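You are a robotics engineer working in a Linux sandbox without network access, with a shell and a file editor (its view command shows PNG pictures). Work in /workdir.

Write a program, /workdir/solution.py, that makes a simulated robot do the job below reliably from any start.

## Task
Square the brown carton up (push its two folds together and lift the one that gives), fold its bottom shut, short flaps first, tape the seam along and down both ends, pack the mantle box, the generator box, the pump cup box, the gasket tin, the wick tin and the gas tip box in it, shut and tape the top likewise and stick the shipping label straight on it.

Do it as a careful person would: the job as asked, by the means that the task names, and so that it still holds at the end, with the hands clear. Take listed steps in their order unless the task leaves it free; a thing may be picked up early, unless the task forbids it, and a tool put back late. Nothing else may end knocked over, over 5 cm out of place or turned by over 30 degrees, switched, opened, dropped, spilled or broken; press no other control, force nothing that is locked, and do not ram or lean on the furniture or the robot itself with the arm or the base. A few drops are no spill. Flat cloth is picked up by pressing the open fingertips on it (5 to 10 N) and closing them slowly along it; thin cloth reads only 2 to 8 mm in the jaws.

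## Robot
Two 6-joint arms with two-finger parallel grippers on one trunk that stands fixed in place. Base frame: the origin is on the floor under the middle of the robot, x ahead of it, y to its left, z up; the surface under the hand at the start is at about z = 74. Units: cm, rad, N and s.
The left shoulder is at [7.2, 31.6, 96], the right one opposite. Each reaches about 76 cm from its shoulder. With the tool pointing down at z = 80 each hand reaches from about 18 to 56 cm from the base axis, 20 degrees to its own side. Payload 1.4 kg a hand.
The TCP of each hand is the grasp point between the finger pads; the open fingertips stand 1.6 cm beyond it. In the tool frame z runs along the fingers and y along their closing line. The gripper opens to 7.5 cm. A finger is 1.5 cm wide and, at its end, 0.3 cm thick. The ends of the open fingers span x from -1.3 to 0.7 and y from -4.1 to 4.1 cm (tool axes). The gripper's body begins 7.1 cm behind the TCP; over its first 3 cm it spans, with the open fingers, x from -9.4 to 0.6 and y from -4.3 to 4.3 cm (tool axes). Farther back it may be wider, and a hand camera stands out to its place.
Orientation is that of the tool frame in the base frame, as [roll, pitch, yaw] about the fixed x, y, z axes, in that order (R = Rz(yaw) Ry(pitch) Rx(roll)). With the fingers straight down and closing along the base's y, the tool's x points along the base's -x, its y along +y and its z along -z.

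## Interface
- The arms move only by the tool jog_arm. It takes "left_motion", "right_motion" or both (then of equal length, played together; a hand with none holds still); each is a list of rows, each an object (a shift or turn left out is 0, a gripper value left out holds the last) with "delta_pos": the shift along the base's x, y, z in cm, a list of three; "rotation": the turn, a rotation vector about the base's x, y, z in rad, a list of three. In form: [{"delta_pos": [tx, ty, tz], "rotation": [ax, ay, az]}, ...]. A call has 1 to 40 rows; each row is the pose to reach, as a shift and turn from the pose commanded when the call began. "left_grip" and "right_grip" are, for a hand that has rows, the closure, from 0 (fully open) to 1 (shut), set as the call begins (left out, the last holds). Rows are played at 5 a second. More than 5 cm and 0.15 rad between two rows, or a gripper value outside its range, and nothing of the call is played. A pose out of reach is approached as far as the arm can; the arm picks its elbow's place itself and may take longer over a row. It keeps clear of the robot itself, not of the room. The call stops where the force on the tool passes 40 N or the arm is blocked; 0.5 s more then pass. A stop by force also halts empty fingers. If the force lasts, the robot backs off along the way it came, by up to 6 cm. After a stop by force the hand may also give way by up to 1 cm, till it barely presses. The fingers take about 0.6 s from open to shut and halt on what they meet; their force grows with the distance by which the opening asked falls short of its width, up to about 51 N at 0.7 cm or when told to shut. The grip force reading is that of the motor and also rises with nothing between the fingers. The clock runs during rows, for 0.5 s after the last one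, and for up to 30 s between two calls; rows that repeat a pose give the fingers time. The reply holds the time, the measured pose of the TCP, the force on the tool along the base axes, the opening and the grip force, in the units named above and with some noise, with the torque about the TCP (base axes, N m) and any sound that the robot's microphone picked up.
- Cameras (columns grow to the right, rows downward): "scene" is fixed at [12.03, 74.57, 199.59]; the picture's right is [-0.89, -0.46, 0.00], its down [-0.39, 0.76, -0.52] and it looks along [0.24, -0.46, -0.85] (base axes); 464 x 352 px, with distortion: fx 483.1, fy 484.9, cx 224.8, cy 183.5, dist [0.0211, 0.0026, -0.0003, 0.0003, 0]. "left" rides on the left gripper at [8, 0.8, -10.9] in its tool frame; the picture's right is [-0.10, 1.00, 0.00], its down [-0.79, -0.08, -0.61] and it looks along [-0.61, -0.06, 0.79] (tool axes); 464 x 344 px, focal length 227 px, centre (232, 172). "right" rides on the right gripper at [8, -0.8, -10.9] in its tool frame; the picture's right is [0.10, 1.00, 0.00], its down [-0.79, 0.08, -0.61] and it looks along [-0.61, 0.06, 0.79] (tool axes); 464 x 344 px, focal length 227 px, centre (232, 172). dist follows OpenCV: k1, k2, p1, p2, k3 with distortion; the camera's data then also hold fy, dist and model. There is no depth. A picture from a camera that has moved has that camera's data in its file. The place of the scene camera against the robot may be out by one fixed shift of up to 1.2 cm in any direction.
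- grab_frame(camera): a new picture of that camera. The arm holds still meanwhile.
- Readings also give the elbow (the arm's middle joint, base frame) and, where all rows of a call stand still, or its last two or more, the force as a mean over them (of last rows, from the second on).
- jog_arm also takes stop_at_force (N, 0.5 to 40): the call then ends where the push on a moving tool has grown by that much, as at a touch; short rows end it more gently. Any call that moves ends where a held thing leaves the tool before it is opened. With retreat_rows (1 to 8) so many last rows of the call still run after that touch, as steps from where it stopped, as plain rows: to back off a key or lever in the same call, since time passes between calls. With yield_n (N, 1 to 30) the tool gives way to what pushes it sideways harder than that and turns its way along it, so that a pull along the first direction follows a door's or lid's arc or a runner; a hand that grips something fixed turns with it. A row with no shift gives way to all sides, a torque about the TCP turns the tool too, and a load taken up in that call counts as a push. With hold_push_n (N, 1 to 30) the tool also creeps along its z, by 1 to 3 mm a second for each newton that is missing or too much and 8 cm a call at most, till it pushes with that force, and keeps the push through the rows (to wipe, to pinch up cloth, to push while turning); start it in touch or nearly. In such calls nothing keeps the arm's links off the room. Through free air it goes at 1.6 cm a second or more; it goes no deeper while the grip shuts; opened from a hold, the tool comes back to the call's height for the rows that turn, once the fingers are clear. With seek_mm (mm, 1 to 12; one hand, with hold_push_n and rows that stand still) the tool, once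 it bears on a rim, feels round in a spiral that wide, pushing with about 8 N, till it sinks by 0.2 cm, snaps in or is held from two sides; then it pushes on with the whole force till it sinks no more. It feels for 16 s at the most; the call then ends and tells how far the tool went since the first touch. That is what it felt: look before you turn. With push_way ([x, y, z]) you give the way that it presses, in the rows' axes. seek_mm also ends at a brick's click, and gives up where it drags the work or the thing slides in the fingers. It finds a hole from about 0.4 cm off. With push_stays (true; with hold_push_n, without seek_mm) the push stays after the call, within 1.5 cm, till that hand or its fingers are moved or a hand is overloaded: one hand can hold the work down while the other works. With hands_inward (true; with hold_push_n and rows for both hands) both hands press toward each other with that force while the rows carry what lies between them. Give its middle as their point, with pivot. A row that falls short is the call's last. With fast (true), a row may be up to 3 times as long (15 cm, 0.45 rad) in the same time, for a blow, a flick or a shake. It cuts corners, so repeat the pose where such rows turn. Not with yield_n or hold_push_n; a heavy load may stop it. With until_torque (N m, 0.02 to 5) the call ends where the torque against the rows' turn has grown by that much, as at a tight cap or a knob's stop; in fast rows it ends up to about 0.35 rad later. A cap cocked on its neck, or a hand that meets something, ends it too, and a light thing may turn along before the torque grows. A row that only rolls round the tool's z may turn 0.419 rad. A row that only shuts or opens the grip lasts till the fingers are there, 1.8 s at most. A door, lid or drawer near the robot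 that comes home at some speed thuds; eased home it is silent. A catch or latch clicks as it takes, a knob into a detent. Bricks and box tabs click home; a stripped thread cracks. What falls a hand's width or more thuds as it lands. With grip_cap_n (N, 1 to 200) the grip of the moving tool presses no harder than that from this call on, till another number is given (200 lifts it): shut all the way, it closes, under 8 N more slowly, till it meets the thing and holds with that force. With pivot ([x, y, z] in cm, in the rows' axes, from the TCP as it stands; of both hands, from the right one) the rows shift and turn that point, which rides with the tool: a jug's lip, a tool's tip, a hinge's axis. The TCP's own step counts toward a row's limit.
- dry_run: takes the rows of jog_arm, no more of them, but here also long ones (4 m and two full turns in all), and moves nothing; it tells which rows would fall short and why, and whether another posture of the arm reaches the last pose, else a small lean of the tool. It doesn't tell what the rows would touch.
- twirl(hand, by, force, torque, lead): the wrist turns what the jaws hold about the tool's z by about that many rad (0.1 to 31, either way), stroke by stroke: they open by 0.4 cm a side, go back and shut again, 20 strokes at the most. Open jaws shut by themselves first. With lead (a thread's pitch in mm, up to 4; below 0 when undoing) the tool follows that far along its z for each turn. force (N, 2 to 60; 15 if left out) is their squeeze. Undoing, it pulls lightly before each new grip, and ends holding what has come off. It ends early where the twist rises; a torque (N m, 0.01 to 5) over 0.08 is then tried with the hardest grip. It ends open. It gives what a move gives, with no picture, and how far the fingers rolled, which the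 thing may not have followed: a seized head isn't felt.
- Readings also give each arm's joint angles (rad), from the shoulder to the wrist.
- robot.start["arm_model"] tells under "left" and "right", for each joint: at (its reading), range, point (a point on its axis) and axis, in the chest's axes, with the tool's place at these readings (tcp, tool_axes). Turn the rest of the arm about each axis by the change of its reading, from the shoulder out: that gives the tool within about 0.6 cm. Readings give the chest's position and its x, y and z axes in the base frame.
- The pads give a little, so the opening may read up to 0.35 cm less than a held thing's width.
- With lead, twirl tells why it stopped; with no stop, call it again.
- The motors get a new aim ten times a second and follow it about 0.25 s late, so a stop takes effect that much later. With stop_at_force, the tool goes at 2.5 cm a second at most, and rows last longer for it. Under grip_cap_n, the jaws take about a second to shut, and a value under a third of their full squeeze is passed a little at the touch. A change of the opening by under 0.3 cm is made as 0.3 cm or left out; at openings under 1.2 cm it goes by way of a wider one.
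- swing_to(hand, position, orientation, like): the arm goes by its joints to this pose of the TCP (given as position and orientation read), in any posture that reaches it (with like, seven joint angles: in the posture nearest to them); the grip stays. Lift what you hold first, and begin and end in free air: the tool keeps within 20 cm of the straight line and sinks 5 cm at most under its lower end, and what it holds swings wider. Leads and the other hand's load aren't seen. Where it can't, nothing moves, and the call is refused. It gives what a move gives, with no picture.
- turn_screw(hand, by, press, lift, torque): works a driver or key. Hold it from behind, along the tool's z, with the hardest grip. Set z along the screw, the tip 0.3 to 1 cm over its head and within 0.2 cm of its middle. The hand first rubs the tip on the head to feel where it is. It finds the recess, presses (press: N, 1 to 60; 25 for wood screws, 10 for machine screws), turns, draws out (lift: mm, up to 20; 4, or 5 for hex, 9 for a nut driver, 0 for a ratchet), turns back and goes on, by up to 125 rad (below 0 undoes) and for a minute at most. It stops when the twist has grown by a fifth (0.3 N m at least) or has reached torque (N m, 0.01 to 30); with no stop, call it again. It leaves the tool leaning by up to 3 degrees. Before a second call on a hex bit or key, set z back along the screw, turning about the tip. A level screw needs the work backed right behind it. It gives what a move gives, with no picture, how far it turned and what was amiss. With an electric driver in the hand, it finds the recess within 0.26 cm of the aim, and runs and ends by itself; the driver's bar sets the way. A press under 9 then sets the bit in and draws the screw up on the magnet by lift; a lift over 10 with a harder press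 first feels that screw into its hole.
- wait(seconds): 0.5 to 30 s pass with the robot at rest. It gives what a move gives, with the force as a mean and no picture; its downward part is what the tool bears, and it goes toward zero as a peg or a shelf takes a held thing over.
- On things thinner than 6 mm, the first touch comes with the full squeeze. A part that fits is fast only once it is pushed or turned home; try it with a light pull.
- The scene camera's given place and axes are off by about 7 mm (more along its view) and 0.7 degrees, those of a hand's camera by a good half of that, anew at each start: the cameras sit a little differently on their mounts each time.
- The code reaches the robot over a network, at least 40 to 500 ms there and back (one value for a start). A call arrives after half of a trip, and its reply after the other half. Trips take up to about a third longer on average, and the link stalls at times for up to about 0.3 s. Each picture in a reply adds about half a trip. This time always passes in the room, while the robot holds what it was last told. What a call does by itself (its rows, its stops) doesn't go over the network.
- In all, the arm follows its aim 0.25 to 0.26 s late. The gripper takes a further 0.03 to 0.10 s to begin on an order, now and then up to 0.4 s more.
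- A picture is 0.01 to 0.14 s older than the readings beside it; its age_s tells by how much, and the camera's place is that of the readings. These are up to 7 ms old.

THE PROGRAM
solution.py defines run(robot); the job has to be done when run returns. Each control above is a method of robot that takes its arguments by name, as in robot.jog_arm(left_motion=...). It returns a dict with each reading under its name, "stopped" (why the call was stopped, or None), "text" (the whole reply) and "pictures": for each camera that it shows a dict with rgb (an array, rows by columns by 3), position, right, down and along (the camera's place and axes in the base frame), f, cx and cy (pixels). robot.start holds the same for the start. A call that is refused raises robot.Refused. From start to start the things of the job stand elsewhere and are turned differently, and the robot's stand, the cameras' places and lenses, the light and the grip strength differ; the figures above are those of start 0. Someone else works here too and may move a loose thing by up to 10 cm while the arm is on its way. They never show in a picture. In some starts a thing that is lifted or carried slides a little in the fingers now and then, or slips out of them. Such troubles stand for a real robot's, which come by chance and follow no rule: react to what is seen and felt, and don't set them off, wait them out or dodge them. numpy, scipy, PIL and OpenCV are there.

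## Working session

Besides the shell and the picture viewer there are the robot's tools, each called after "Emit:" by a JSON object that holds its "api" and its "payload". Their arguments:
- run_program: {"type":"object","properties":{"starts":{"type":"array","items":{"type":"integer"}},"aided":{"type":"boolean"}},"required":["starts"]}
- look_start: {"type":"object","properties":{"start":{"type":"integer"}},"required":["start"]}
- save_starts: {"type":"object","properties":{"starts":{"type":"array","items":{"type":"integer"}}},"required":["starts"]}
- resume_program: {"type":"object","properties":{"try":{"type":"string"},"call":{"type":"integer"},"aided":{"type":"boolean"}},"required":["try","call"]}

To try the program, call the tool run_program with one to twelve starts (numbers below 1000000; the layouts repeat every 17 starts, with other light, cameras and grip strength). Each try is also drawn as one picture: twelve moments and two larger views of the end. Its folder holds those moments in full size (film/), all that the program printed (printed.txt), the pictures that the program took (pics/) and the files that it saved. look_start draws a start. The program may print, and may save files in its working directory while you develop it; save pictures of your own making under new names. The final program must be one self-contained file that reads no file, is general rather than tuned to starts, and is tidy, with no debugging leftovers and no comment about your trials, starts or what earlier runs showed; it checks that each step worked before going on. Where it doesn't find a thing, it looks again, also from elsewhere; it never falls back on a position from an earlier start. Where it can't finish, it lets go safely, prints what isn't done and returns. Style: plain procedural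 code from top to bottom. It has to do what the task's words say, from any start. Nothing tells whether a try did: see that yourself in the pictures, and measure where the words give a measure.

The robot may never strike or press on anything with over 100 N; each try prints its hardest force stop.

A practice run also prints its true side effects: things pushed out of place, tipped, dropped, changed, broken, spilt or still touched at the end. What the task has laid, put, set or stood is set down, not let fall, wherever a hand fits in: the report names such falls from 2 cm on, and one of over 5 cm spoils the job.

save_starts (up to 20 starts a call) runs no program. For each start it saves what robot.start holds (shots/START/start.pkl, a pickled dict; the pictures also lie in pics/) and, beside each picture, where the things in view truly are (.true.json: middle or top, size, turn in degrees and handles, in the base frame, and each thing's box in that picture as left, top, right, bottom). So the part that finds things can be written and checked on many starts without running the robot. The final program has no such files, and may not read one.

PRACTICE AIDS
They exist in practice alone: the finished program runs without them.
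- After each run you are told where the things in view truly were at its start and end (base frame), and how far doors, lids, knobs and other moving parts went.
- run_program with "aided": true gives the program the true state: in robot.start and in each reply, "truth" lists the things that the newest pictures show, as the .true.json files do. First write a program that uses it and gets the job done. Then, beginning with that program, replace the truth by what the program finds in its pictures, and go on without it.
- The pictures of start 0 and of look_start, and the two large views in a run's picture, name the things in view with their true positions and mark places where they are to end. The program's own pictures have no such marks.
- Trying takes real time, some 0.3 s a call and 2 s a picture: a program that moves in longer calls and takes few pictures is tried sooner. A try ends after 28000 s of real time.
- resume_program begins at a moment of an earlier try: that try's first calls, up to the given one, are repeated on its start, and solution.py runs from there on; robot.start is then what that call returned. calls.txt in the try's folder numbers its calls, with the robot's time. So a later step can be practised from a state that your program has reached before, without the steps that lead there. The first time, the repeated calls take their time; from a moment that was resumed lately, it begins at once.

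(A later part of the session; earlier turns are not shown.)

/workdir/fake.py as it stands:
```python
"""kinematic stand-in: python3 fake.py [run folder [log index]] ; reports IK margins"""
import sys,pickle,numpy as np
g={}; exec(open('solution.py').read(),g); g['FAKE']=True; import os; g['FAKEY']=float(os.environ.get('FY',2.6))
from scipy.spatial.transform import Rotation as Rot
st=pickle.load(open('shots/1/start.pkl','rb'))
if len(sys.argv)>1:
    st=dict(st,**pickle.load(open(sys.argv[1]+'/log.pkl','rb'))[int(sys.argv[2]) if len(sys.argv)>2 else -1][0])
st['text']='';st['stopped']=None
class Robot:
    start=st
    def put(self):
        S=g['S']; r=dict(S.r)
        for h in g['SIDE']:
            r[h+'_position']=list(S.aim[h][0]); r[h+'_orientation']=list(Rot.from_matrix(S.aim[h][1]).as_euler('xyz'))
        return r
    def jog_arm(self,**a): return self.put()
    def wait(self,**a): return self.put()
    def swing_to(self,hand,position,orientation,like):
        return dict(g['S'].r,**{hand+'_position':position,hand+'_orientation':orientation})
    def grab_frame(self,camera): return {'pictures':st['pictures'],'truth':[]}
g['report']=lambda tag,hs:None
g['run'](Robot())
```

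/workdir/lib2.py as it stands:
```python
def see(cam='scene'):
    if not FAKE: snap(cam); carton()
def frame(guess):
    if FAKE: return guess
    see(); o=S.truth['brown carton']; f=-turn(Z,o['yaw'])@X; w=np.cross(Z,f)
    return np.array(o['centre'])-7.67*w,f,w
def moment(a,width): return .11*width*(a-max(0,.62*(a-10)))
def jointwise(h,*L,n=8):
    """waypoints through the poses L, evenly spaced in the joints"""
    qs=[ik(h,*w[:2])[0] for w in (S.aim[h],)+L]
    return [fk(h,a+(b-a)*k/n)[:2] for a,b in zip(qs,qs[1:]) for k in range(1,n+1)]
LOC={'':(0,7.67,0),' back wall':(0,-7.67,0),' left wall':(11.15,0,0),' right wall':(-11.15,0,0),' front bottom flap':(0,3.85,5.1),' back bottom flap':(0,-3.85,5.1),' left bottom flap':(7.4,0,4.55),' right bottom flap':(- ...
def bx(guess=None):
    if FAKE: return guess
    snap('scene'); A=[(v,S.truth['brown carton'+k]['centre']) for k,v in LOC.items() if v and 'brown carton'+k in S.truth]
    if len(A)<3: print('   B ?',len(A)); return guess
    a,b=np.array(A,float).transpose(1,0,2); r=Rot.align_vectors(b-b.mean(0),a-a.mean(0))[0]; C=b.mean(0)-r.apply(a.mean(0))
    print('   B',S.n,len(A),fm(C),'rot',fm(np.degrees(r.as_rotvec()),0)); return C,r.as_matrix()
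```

```bash
cd /workdir && ls && wc -l lib0.py lib1.py lib2.py job.py mk.py
```

```text
__pycache__
an1.py
an10.py
an11.py
an12.py
an13.py
an14.py
an2.py
an3.py
an4.py
an5.py
an6.py
an7.py
an8.py
an9.py
dry2.pkl
e1.png
e1.py
e10.py
e11.py
e12.py
e13.py
e14.py
e15.py
e16.py
e17.py
e2.png
e2.py
e20.py
e3.py
e30.png
e4.py
e45.png
e5.py
e6.py
e60.png
e7.py
e8.py
e9.py
fake.py
h.png
job.py
job_a.py
kin.py
lay.py
lg.py
lib0.py
lib1.py
lib2.py
mk.py
mk.sh
mont.py
pics
runs
shots
solution.py
start0
t0.png
t1.png
t2.png
t3.png
v
warp.py
   87 lib0.py
  136 lib1.py
   18 lib2.py
  251 job.py
   23 mk.py
  515 total
```

```bash
cd /workdir && cat lib0.py lib1.py lib2.py
```

```text
import math, pickle
import cv2
import numpy as np
from scipy.spatial.transform import Rotation as Rot
np.set_printoptions(precision=2, suppress=True, linewidth=160)
SIDE = {'left': 1.0, 'right': -1.0}
X, Y, Z = np.eye(3)
TABLE = 74.0
def vec(*a): return np.array(a, float)
def unit(v):
    v = np.asarray(v, float)
    return v / np.linalg.norm(v)
def turn(axis, deg): return Rot.from_rotvec(unit(axis) * math.radians(deg)).as_matrix()
def tool(z, x):
    z = unit(z); x = np.asarray(x, float); x = unit(x - z * (x @ z))
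    return np.array([x, np.cross(z, x), z]).T
R0 = np.array([[0, 0, 1.], [0, 1, 0], [-1, 0, 0]])
LO = np.array([-2.58, -1.536, 0.035, -1.536, 0.035, -2.06]); HI = np.array([3.02, 2.06, 3.054, 1.536, 3.107, 2.06])
L1, L2, B2 = 26.4, math.hypot(24.5, 6), math.atan2(6, 24.5)
def wrap(a): return (a + math.pi) % (2 * math.pi) - math.pi
def ik(h, p, R):
    """joint angles (six), margin to the nearest limit in rad, and points of the arm"""
    s = SIDE[h]
    w = p - 16.63 * R[:, 2] - 4.4 * R[:, 0]
    d = w - vec(6, 30 * s, 95.98)
    a1 = math.atan2(d[1], d[0])
    c1, s1 = math.cos(a1), math.sin(a1)
    M = np.array([[c1, s1, 0], [-s1, c1, 0], [0, 0, 1]]) @ R @ R0.T
    a5 = math.asin(max(-1, min(1, M[1, 0])))
    pit = math.atan2(-M[2, 0], M[0, 0])
    a6 = math.atan2(-M[1, 2], M[1, 1])
    r = math.hypot(d[0], d[1]) - 2 - 7.4 * math.cos(pit); z = d[2] + 7.4 * math.sin(pit)
    D = math.hypot(r, z)
    c = (D * D - L1 * L1 - L2 * L2) / (2 * L1 * L2)
    e = math.acos(max(-1, min(1, c)))
    a2 = math.atan2(r, z) - math.atan2(L2 * math.sin(e), L1 + L2 * math.cos(e))
    a3 = e - (math.pi / 2 - B2)
    a4 = wrap(pit - a2 - a3)
    q = np.array([-s * a1, a2, a3 + math.pi / 2, a4, math.pi / 2 + s * a5, -s * a6])
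    m = min((q - LO).min(), (HI - q).min(), (L1 + L2 - D) / 10)
    u = vec(c1, s1, 0); sh = vec(6, 30 * s, 95.98) + 2 * u
    return q, m, np.array([sh, sh + L1 * (u * math.sin(a2) + Z * math.cos(a2)), sh + r * u + z * Z, w])
def Rof(o): return Rot.from_euler('xyz', o).as_matrix()
def rv(A, B): return Rot.from_matrix(B @ A.T).as_rotvec()
def fk(h, q):
    """TCP, tool axes, and each joint's point and axis"""
    s = SIDE[h]
    steps = [(vec(6, 30 * s, 95.98), -s * Z, q[0]), (2 * X, Y, q[1]), (L1 * Z, Y, q[2] - math.pi / 2), (vec(24.5, 0, 6), Y, q[3]),
             (7.4 * X, s * Z, q[4] - math.pi / 2), (0 * X, -s * X, q[5])]
    p, R, pts, axs = np.zeros(3), np.eye(3), [], []
    for off, ax, a in steps:
        p = p + R @ off; pts.append(p); axs.append(R @ ax)
        R = R @ Rot.from_rotvec(ax * a).as_matrix()
    return p + R @ vec(16.63, 0, -4.4), R @ R0, np.array(pts), np.array(axs)
def jac(h, q):
    p, R, pts, axs = fk(h, q)
    return np.vstack([np.cross(axs, p - pts).T / 100, axs.T])
KP = np.array([80, 80, 80, 10, 10, 10.])
def loaded(h, p, R, F, T=(0, 0, 0)):
    q = ik(h, np.asarray(p, float), R)[0]
    return fk(h, q + jac(h, q).T @ np.r_[F, T] / KP)[:2]
def outward(h, p): return unit((np.asarray(p, float) - vec(6, 30 * SIDE[h], 0)) * [1, 1, 0])
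def lean(h, p, R, want=0.12):
    """R, leant away from the shoulder by as little as reaching p takes"""
    ax = np.cross(outward(h, p), Z)
    for a in range(0, 62, 2):
        A = turn(ax, a) @ R
        if ik(h, np.asarray(p, float), A)[1] > want: break
    return A
def project(cam, P):
    d = np.asarray(P, float) - cam['position']
    z = d @ cam['along']; x = d @ cam['right'] / z; y = d @ cam['down'] / z
    if 'dist' in cam:
        k1, k2, p1, p2, k3 = cam['dist']; r2 = x * x + y * y; k = 1 + r2 * (k1 + r2 * (k2 + r2 * k3))
        x, y = x * k + 2 * p1 * x * y + p2 * (r2 + 2 * x * x), y * k + p1 * (r2 + 2 * y * y) + 2 * p2 * x * y
    return np.stack([cam['cx'] + cam['f'] * x, cam['cy'] + cam.get('fy', cam['f']) * y], -1)
CAPS=np.array([[4.01,-6.49,-3.39,-8.55,5.74,-.46,.21],[-4.43,.57,-7.07,-2.34,.46,-16.74,.73],[3.52,1.25,-8.02,11.33,.02,-11.65,.6],[-6,-10.24,-11.95,-.4,7.65,-9.77,.85],[1.47,-1.59,7.25,-6.7,-4.31,-4.29,.54],[-10.36,-5.82,-10.33,-13.29,4.26,-13.87,.59]])
def apart(P):
    c=[]
    for h in SIDE:
        p,R=P[h][:2]; m=vec(1,SIDE[h],1); J=ik(h,p,R)[2]
        c.append((np.r_[p+(CAPS[:,:3]*m)@R.T,J[:3]],np.r_[p+(CAPS[:,3:6]*m)@R.T,J[1:]],np.r_[CAPS[:,6],5.72,4.06,2.71]))
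    (a,b,r),(c,d,q)=c; a=a[:,None];b=b[:,None]
    u=b-a;v=d-c;w=a-c; A=(u*u).sum(-1)+1e-9;B=(u*v).sum(-1);C=(v*v).sum(-1)+1e-9;D=(u*w).sum(-1);E=(v*w).sum(-1)
    s=np.clip((B*E-C*D)/(A*C-B*B+1e-9),0,1); t=np.clip((B*s+E)/C,0,1); s=np.clip((B*t-D)/A,0,1)
    M=np.linalg.norm(w+s[...,None]*u-t[...,None]*v,axis=-1)-r[:,None]-q
    return M.min(),np.unravel_index(M.argmin(),M.shape)
BAND = np.array([4.5, 13, 9, 5, 5, 7]) * 1e-3
class S: pass
FAKE = False; FAKEY = 2.6
def init(robot):
    S.robot = robot; S.r = robot.start; S.n = 0; S.truth = {}; S.log = []; S.W = {}
    S.cmd, S.aim, S.off, S.bias = {}, {}, {}, {}
    for h in SIDE: resync(h)
def resync(h):
    S.cmd[h] = pose(h); S.aim[h] = pose(h) + (np.zeros(3),); S.off[h] = np.zeros(6); S.bias[h] = np.zeros(6); S.W['carry_' + h] = 0
def pose(h): return np.array(S.r[h + '_position'], float), Rof(S.r[h + '_orientation'])
def force(h): return np.array(S.r[h + '_contact_force'], float)
def fm(v, d=1): return '[' + ' '.join('%.*f' % (d, x) for x in v) + ']'
def extra(r):
    return ' | '.join(l[:170] for l in r['text'].split('\n') if not l.startswith(('clock', 'left_', 'right_', 'chest', 'stopped')) and 'joints allow' not in l and 'stops so far' not in l)
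def report(tag, hs):
    S.log.append(({k: v for k, v in S.r.items() if k not in ('pictures', 'arm_model')}, dict(S.cmd), dict(S.aim)))
    pickle.dump(S.log, open('log.pkl', 'wb'))
    if tag in ('#', 'fix') and not S.r['stopped'] and not extra(S.r): return
    for h in hs:
        p, R = pose(h)
        print('%d %s %s p%s e%s a%s F%s w%.2f' % (S.n, tag, h[0], fm(p), fm(p - S.aim[h][0]), fm(np.degrees(rv(S.aim[h][1], R)), 0), fm(force(h), 0), S.r[h + '_gripper_width']), *([(S.r['stopped'] or '')[:110], extra(S.r)] if h == hs[-1] else []))
def wrench(h, R, F):
    W, com, tip = S.W.get('load_' + h, (0, np.zeros(3), np.zeros(3)))
    W = S.W.get('carry_' + h, 0)
    return np.r_[F + W * Z, (np.cross(R @ com, W * Z) + np.cross(R @ tip, F)) / 100]
def path(moves, step=2.6, ang=0.08, grip=None, tag='', hold=0, **kw):
    """moves: hand -> list of (p, R[, F]); equal lengths"""
    hs = list(moves); aims = {h: [] for h in hs}; cur = {h: S.aim[h] for h in hs}
    for k in range(len(moves[hs[0]])):
        nxt = {h: (np.asarray(moves[h][k][0], float), moves[h][k][1], np.asarray(moves[h][k][2], float) if len(moves[h][k]) > 2 else np.zeros(3)) for h in hs}
        n = max(max(np.linalg.norm(nxt[h][0] - cur[h][0]) / step, np.linalg.norm(rv(cur[h][1], nxt[h][1])) / ang, np.linalg.norm(nxt[h][2] - cur[h][2]) / 1.8) for h in hs)
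        n = max(1, math.ceil(n))
        for h in hs:
            (p0, A, F0), (p1, B, F1) = cur[h], nxt[h]; w = rv(A, B)
            aims[h] += [(p0 + (p1 - p0) * i / n, Rot.from_rotvec(w * i / n).as_matrix() @ A, F0 + (F1 - F0) * i / n) for i in range(1, n + 1)]
        cur = nxt
    for h in hs: aims[h] += [aims[h][-1]] * hold
    for i in range(0, len(aims[hs[0]]), 40):
        a = dict(kw); worst = (9,); tr={h:[] for h in hs}
        for h in hs:
            p0, A = S.cmd[h]; q0 = ik(h, *S.aim[h][:2])[0]; rows = []
            for p, R, F in aims[h][i:i + 40]:
                q, m, _ = ik(h, p, R)
                if FAKE: m = min(m, (_[3][0] - 24 + (_[3][2] - 84) * 1.5) / 10 + .05) if _[3][2] < 90 else m
                if FAKE and m < worst[0]: worst = (m, h, p, q)
                if m < -.03 and not FAKE: raise RuntimeError('IK %s %s %s %s' % (h, tag, fm(p), fm(q, 2)))
                S.off[h] = np.clip(S.off[h] + 4 * (q - q0), -BAND, BAND); q0 = q
                W = S.W.get('carry_' + h, 0); S.W['carry_' + h] = W + np.clip(S.W.get('load_' + h, (0,))[0] - W, -.7, .7)
                c = fk(h, np.clip(q + S.off[h] + S.bias[h] + jac(h, q).T @ wrench(h, R, F) / KP, LO + .005, HI - .005))[:2]
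                rows.append({'delta_pos': [float(v) for v in c[0] - p0], 'rotation': [float(v) for v in rv(A, c[1])]})
                S.cmd[h] = c; S.aim[h] = (p, R, F); tr[h].append(c)
            a[h + '_motion'] = rows
            if grip and h in grip: a[h + '_grip'] = grip[h]
        if FAKE and worst[0] < .08: print('MARGIN %.2f' % worst[0], worst[1], tag, S.n, fm(worst[2]), fm(worst[3], 2))
        if FAKE:
            d,k=min((apart({h:tr[h][k] if h in hs else S.cmd[h] for h in SIDE}),k) for k in range(len(rows)))
            if d[0]<2: print('CLOSE %.1f pair %d%d call %d row %d/%d'%(d[0],*d[1],S.n,k,len(rows)),*[fm((tr[h][k] if h in hs else S.cmd[h])[0]) for h in SIDE])
        S.r = S.robot.jog_arm(**a); S.n += 1
        report(tag, hs)
        if S.r['stopped'] or 'out of reach' in S.r['text']:
            for h in (SIDE if S.r['stopped'] else hs): resync(h)
            return False
    return True
def go(h, p, R=None, F=(0, 0, 0), grip=None, **kw):
    return path({h: [(p, S.aim[h][1] if R is None else R, F)]}, grip=None if grip is None else {h: grip}, **kw)
def grip(h, g, hold=3, **kw): return go(h, *S.aim[h], grip=g, hold=hold, tag='grip', **kw)
def trim(h, tol=0.12, n=2):
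    for i in range(n):
        p, R = pose(h)
        if np.linalg.norm(p - S.aim[h][0]) < tol: break
        e = ik(h, *S.aim[h][:2])[0] - ik(h, p, R)[0]
        q = ik(h, *S.cmd[h])[0] - ik(h, p, R)[0]
        new = np.where(np.abs(e) > .002, np.sign(e) * BAND, S.off[h])
        S.bias[h] += np.where(new * S.off[h] > 0, e, 0); S.off[h] = new
        go(h, *S.aim[h], tag='fix')
def swing(h, p, R):
    q, m, _ = ik(h, np.asarray(p, float), R)
    if m < 0: print('  IK! swing', q)
    S.r = S.robot.swing_to(hand=h, position=[float(v) for v in p], orientation=[float(v) for v in Rot.from_matrix(R).as_euler('xyz')], like=[float(v) for v in np.insert(q, 2, 0)]); S.n += 1
    resync(h); S.cmd[h] = (np.asarray(p, float), R); S.aim[h] = S.cmd[h] + (np.zeros(3),); report('swing', [h])
def snap(c):
    r = S.robot.grab_frame(camera=c); S.n += 1
    S.truth = {o['name']: o for o in r.get('truth') or []}
    return r['pictures'][c]
def carton(all=False):
    t = S.truth
    s = ' '.join('%s=%.0f' % (''.join(w[0] for w in n.split()[2:]), o['now']) for n, o in t.items() if 'now' in o and 'carton' in n and 'back wall' not in n and (all or abs(o['now']) > 2.6) and 'right wall' not in n)
    for n in ['brown carton'] + ['red tape gun'] * ('load_right' in S.W):
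        if n in t: s += ' | %s %s y%.0f t%.0f' % (n.split()[-1], fm(t[n]['centre']), t[n]['yaw'], t[n]['tilt'])
    print('   T', S.n, s)
def flat(cam='scene'):
    if FAKE: return vec(50 if FAKEY>-10 else 54,FAKEY+7.5,74),-Y,X
    snap(cam);carton()
    o=S.truth['brown carton inside']; c=np.array(o['top']);c[2]=74
    u=turn(Z,o['yaw'])@X; n=np.cross(Z,u)
    return c+4.45*n,u,n
def touch(h, p, R, down=1.0):
    """p: where the TCP should meet the surface; returns the height at which it does"""
    go(h, p - down * Z, R, step=.35, tag='#', hold=1)
    return pose(h)[0][2]
def back(cam='scene'):
    """frame of the back wall: origin at flat-coordinates (0,0) on its inner face, columns u,n,m"""
    if FAKE: return np.zeros(3),np.eye(3)
    snap(cam); carton()
    o=S.truth['brown carton back wall']; n=-unit(o['axis']); d=np.array(o['pivot'])-o['centre']; d-=n*(d@n)
    u=turn(n,-.9)@unit(d); m=np.cross(u,n)
    return np.array(o['pivot'])-26*u, np.array([u,n,m]).T
def save(name, cam):
    c = snap(cam); cv2.imwrite(name + '.png', c['rgb'][:, :, ::-1]); return c
def look(h, at, frm, up):
    """tool pose that puts the camera of hand h at frm, looking at at; up: rough direction of the tool's x"""
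    s = SIDE[h]; al = unit([-.61, -.06 * s, .79]); A = tool(al, X); B = tool(np.asarray(at, float) - frm, up); R = B @ A.T
    return np.asarray(frm, float) - R @ vec(8, .8 * s, -10.9), R
def gun():
    o = S.truth['red tape gun']; f = turn(Z, o['yaw']) @ X; t = np.cross(Z, f)
    return np.array(o['centre']) + 14.15 * f - 5.05 * t, f, t
def ongun(roller, f, t, sig=30, a=19.5):
    s = np.cross(f, t); g = math.radians(sig)
    return roller - a * f + 2.8 * t, tool(f * math.sin(g) - s * math.cos(g), -f * math.cos(g) - s * math.sin(g))
def gunpose(roller, d, lam):
    l = math.radians(lam)
    return roller, -Z * math.cos(l) - d * math.sin(l), -d * math.cos(l) + Z * math.sin(l)
def box(cam='scene',guess=None):
    """centre and axes u,n,m of the squared carton"""
    if FAKE: return guess or (vec(45,-5,86.7),np.array([X,-Z,Y]).T)
    snap(cam); carton()
    o=S.truth['brown carton back wall']; n=-unit(o['axis']); d=np.array(o['pivot'])-o['centre']; d-=n*(d@n)
    u=turn(n,-.9)@unit(d); m=np.cross(u,n); t=math.radians(180-o['now'])
    return np.array(o['centre'])-7.5*(u*math.cos(t)+m*math.sin(t))-.18*m, np.array([u,n,m]).T
def margin(h,L): return min(ik(h,np.asarray(w[0],float),w[1])[1] for w in L)
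def both(L,**kw):
    return path({h:[f(h) for f in L] for h in SIDE},**kw)
def effort(h):
    """force that the hand exerts, from the joints' deflection"""
    q=ik(h,*pose(h))[0]; R=pose(h)[1]; d=ik(h,*S.cmd[h])[0]-q; w0=wrench(h,R,0*X); d-=jac(h,q).T@w0/KP; d=d-np.clip(d,-BAND*.7,BAND*.7); J=jac(h,q).T@np.array([wrench(h,R,e)-w0 for e in np.eye(3)]).T
    return np.linalg.lstsq(J/(KP*BAND)[:,None],d/BAND,rcond=None)[0]
def see(cam='scene'):
    if not FAKE: snap(cam); carton()
def frame(guess):
    if FAKE: return guess
    see(); o=S.truth['brown carton']; f=-turn(Z,o['yaw'])@X; w=np.cross(Z,f)
    return np.array(o['centre'])-7.67*w,f,w
def moment(a,width): return .11*width*(a-max(0,.62*(a-10)))
def jointwise(h,*L,n=8):
    """waypoints through the poses L, evenly spaced in the joints"""
    qs=[ik(h,*w[:2])[0] for w in (S.aim[h],)+L]
    return [fk(h,a+(b-a)*k/n)[:2] for a,b in zip(qs,qs[1:]) for k in range(1,n+1)]
LOC={'':(0,7.67,0),' back wall':(0,-7.67,0),' left wall':(11.15,0,0),' right wall':(-11.15,0,0),' front bottom flap':(0,3.85,5.1),' back bottom flap':(0,-3.85,5.1),' left bottom flap':(7.4,0,4.55),' right bottom flap':(-7.4,0,4.6),' inside':None}
def bx(guess=None):
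    if FAKE: return guess
    snap('scene'); A=[(v,S.truth['brown carton'+k]['centre']) for k,v in LOC.items() if v and 'brown carton'+k in S.truth]
    if len(A)<3: print('   B ?',len(A)); return guess
    a,b=np.array(A,float).transpose(1,0,2); r=Rot.align_vectors(b-b.mean(0),a-a.mean(0))[0]; C=b.mean(0)-r.apply(a.mean(0))
    print('   B',S.n,len(A),fm(C),'rot',fm(np.degrees(r.as_rotvec()),0)); return C,r.as_matrix()
```

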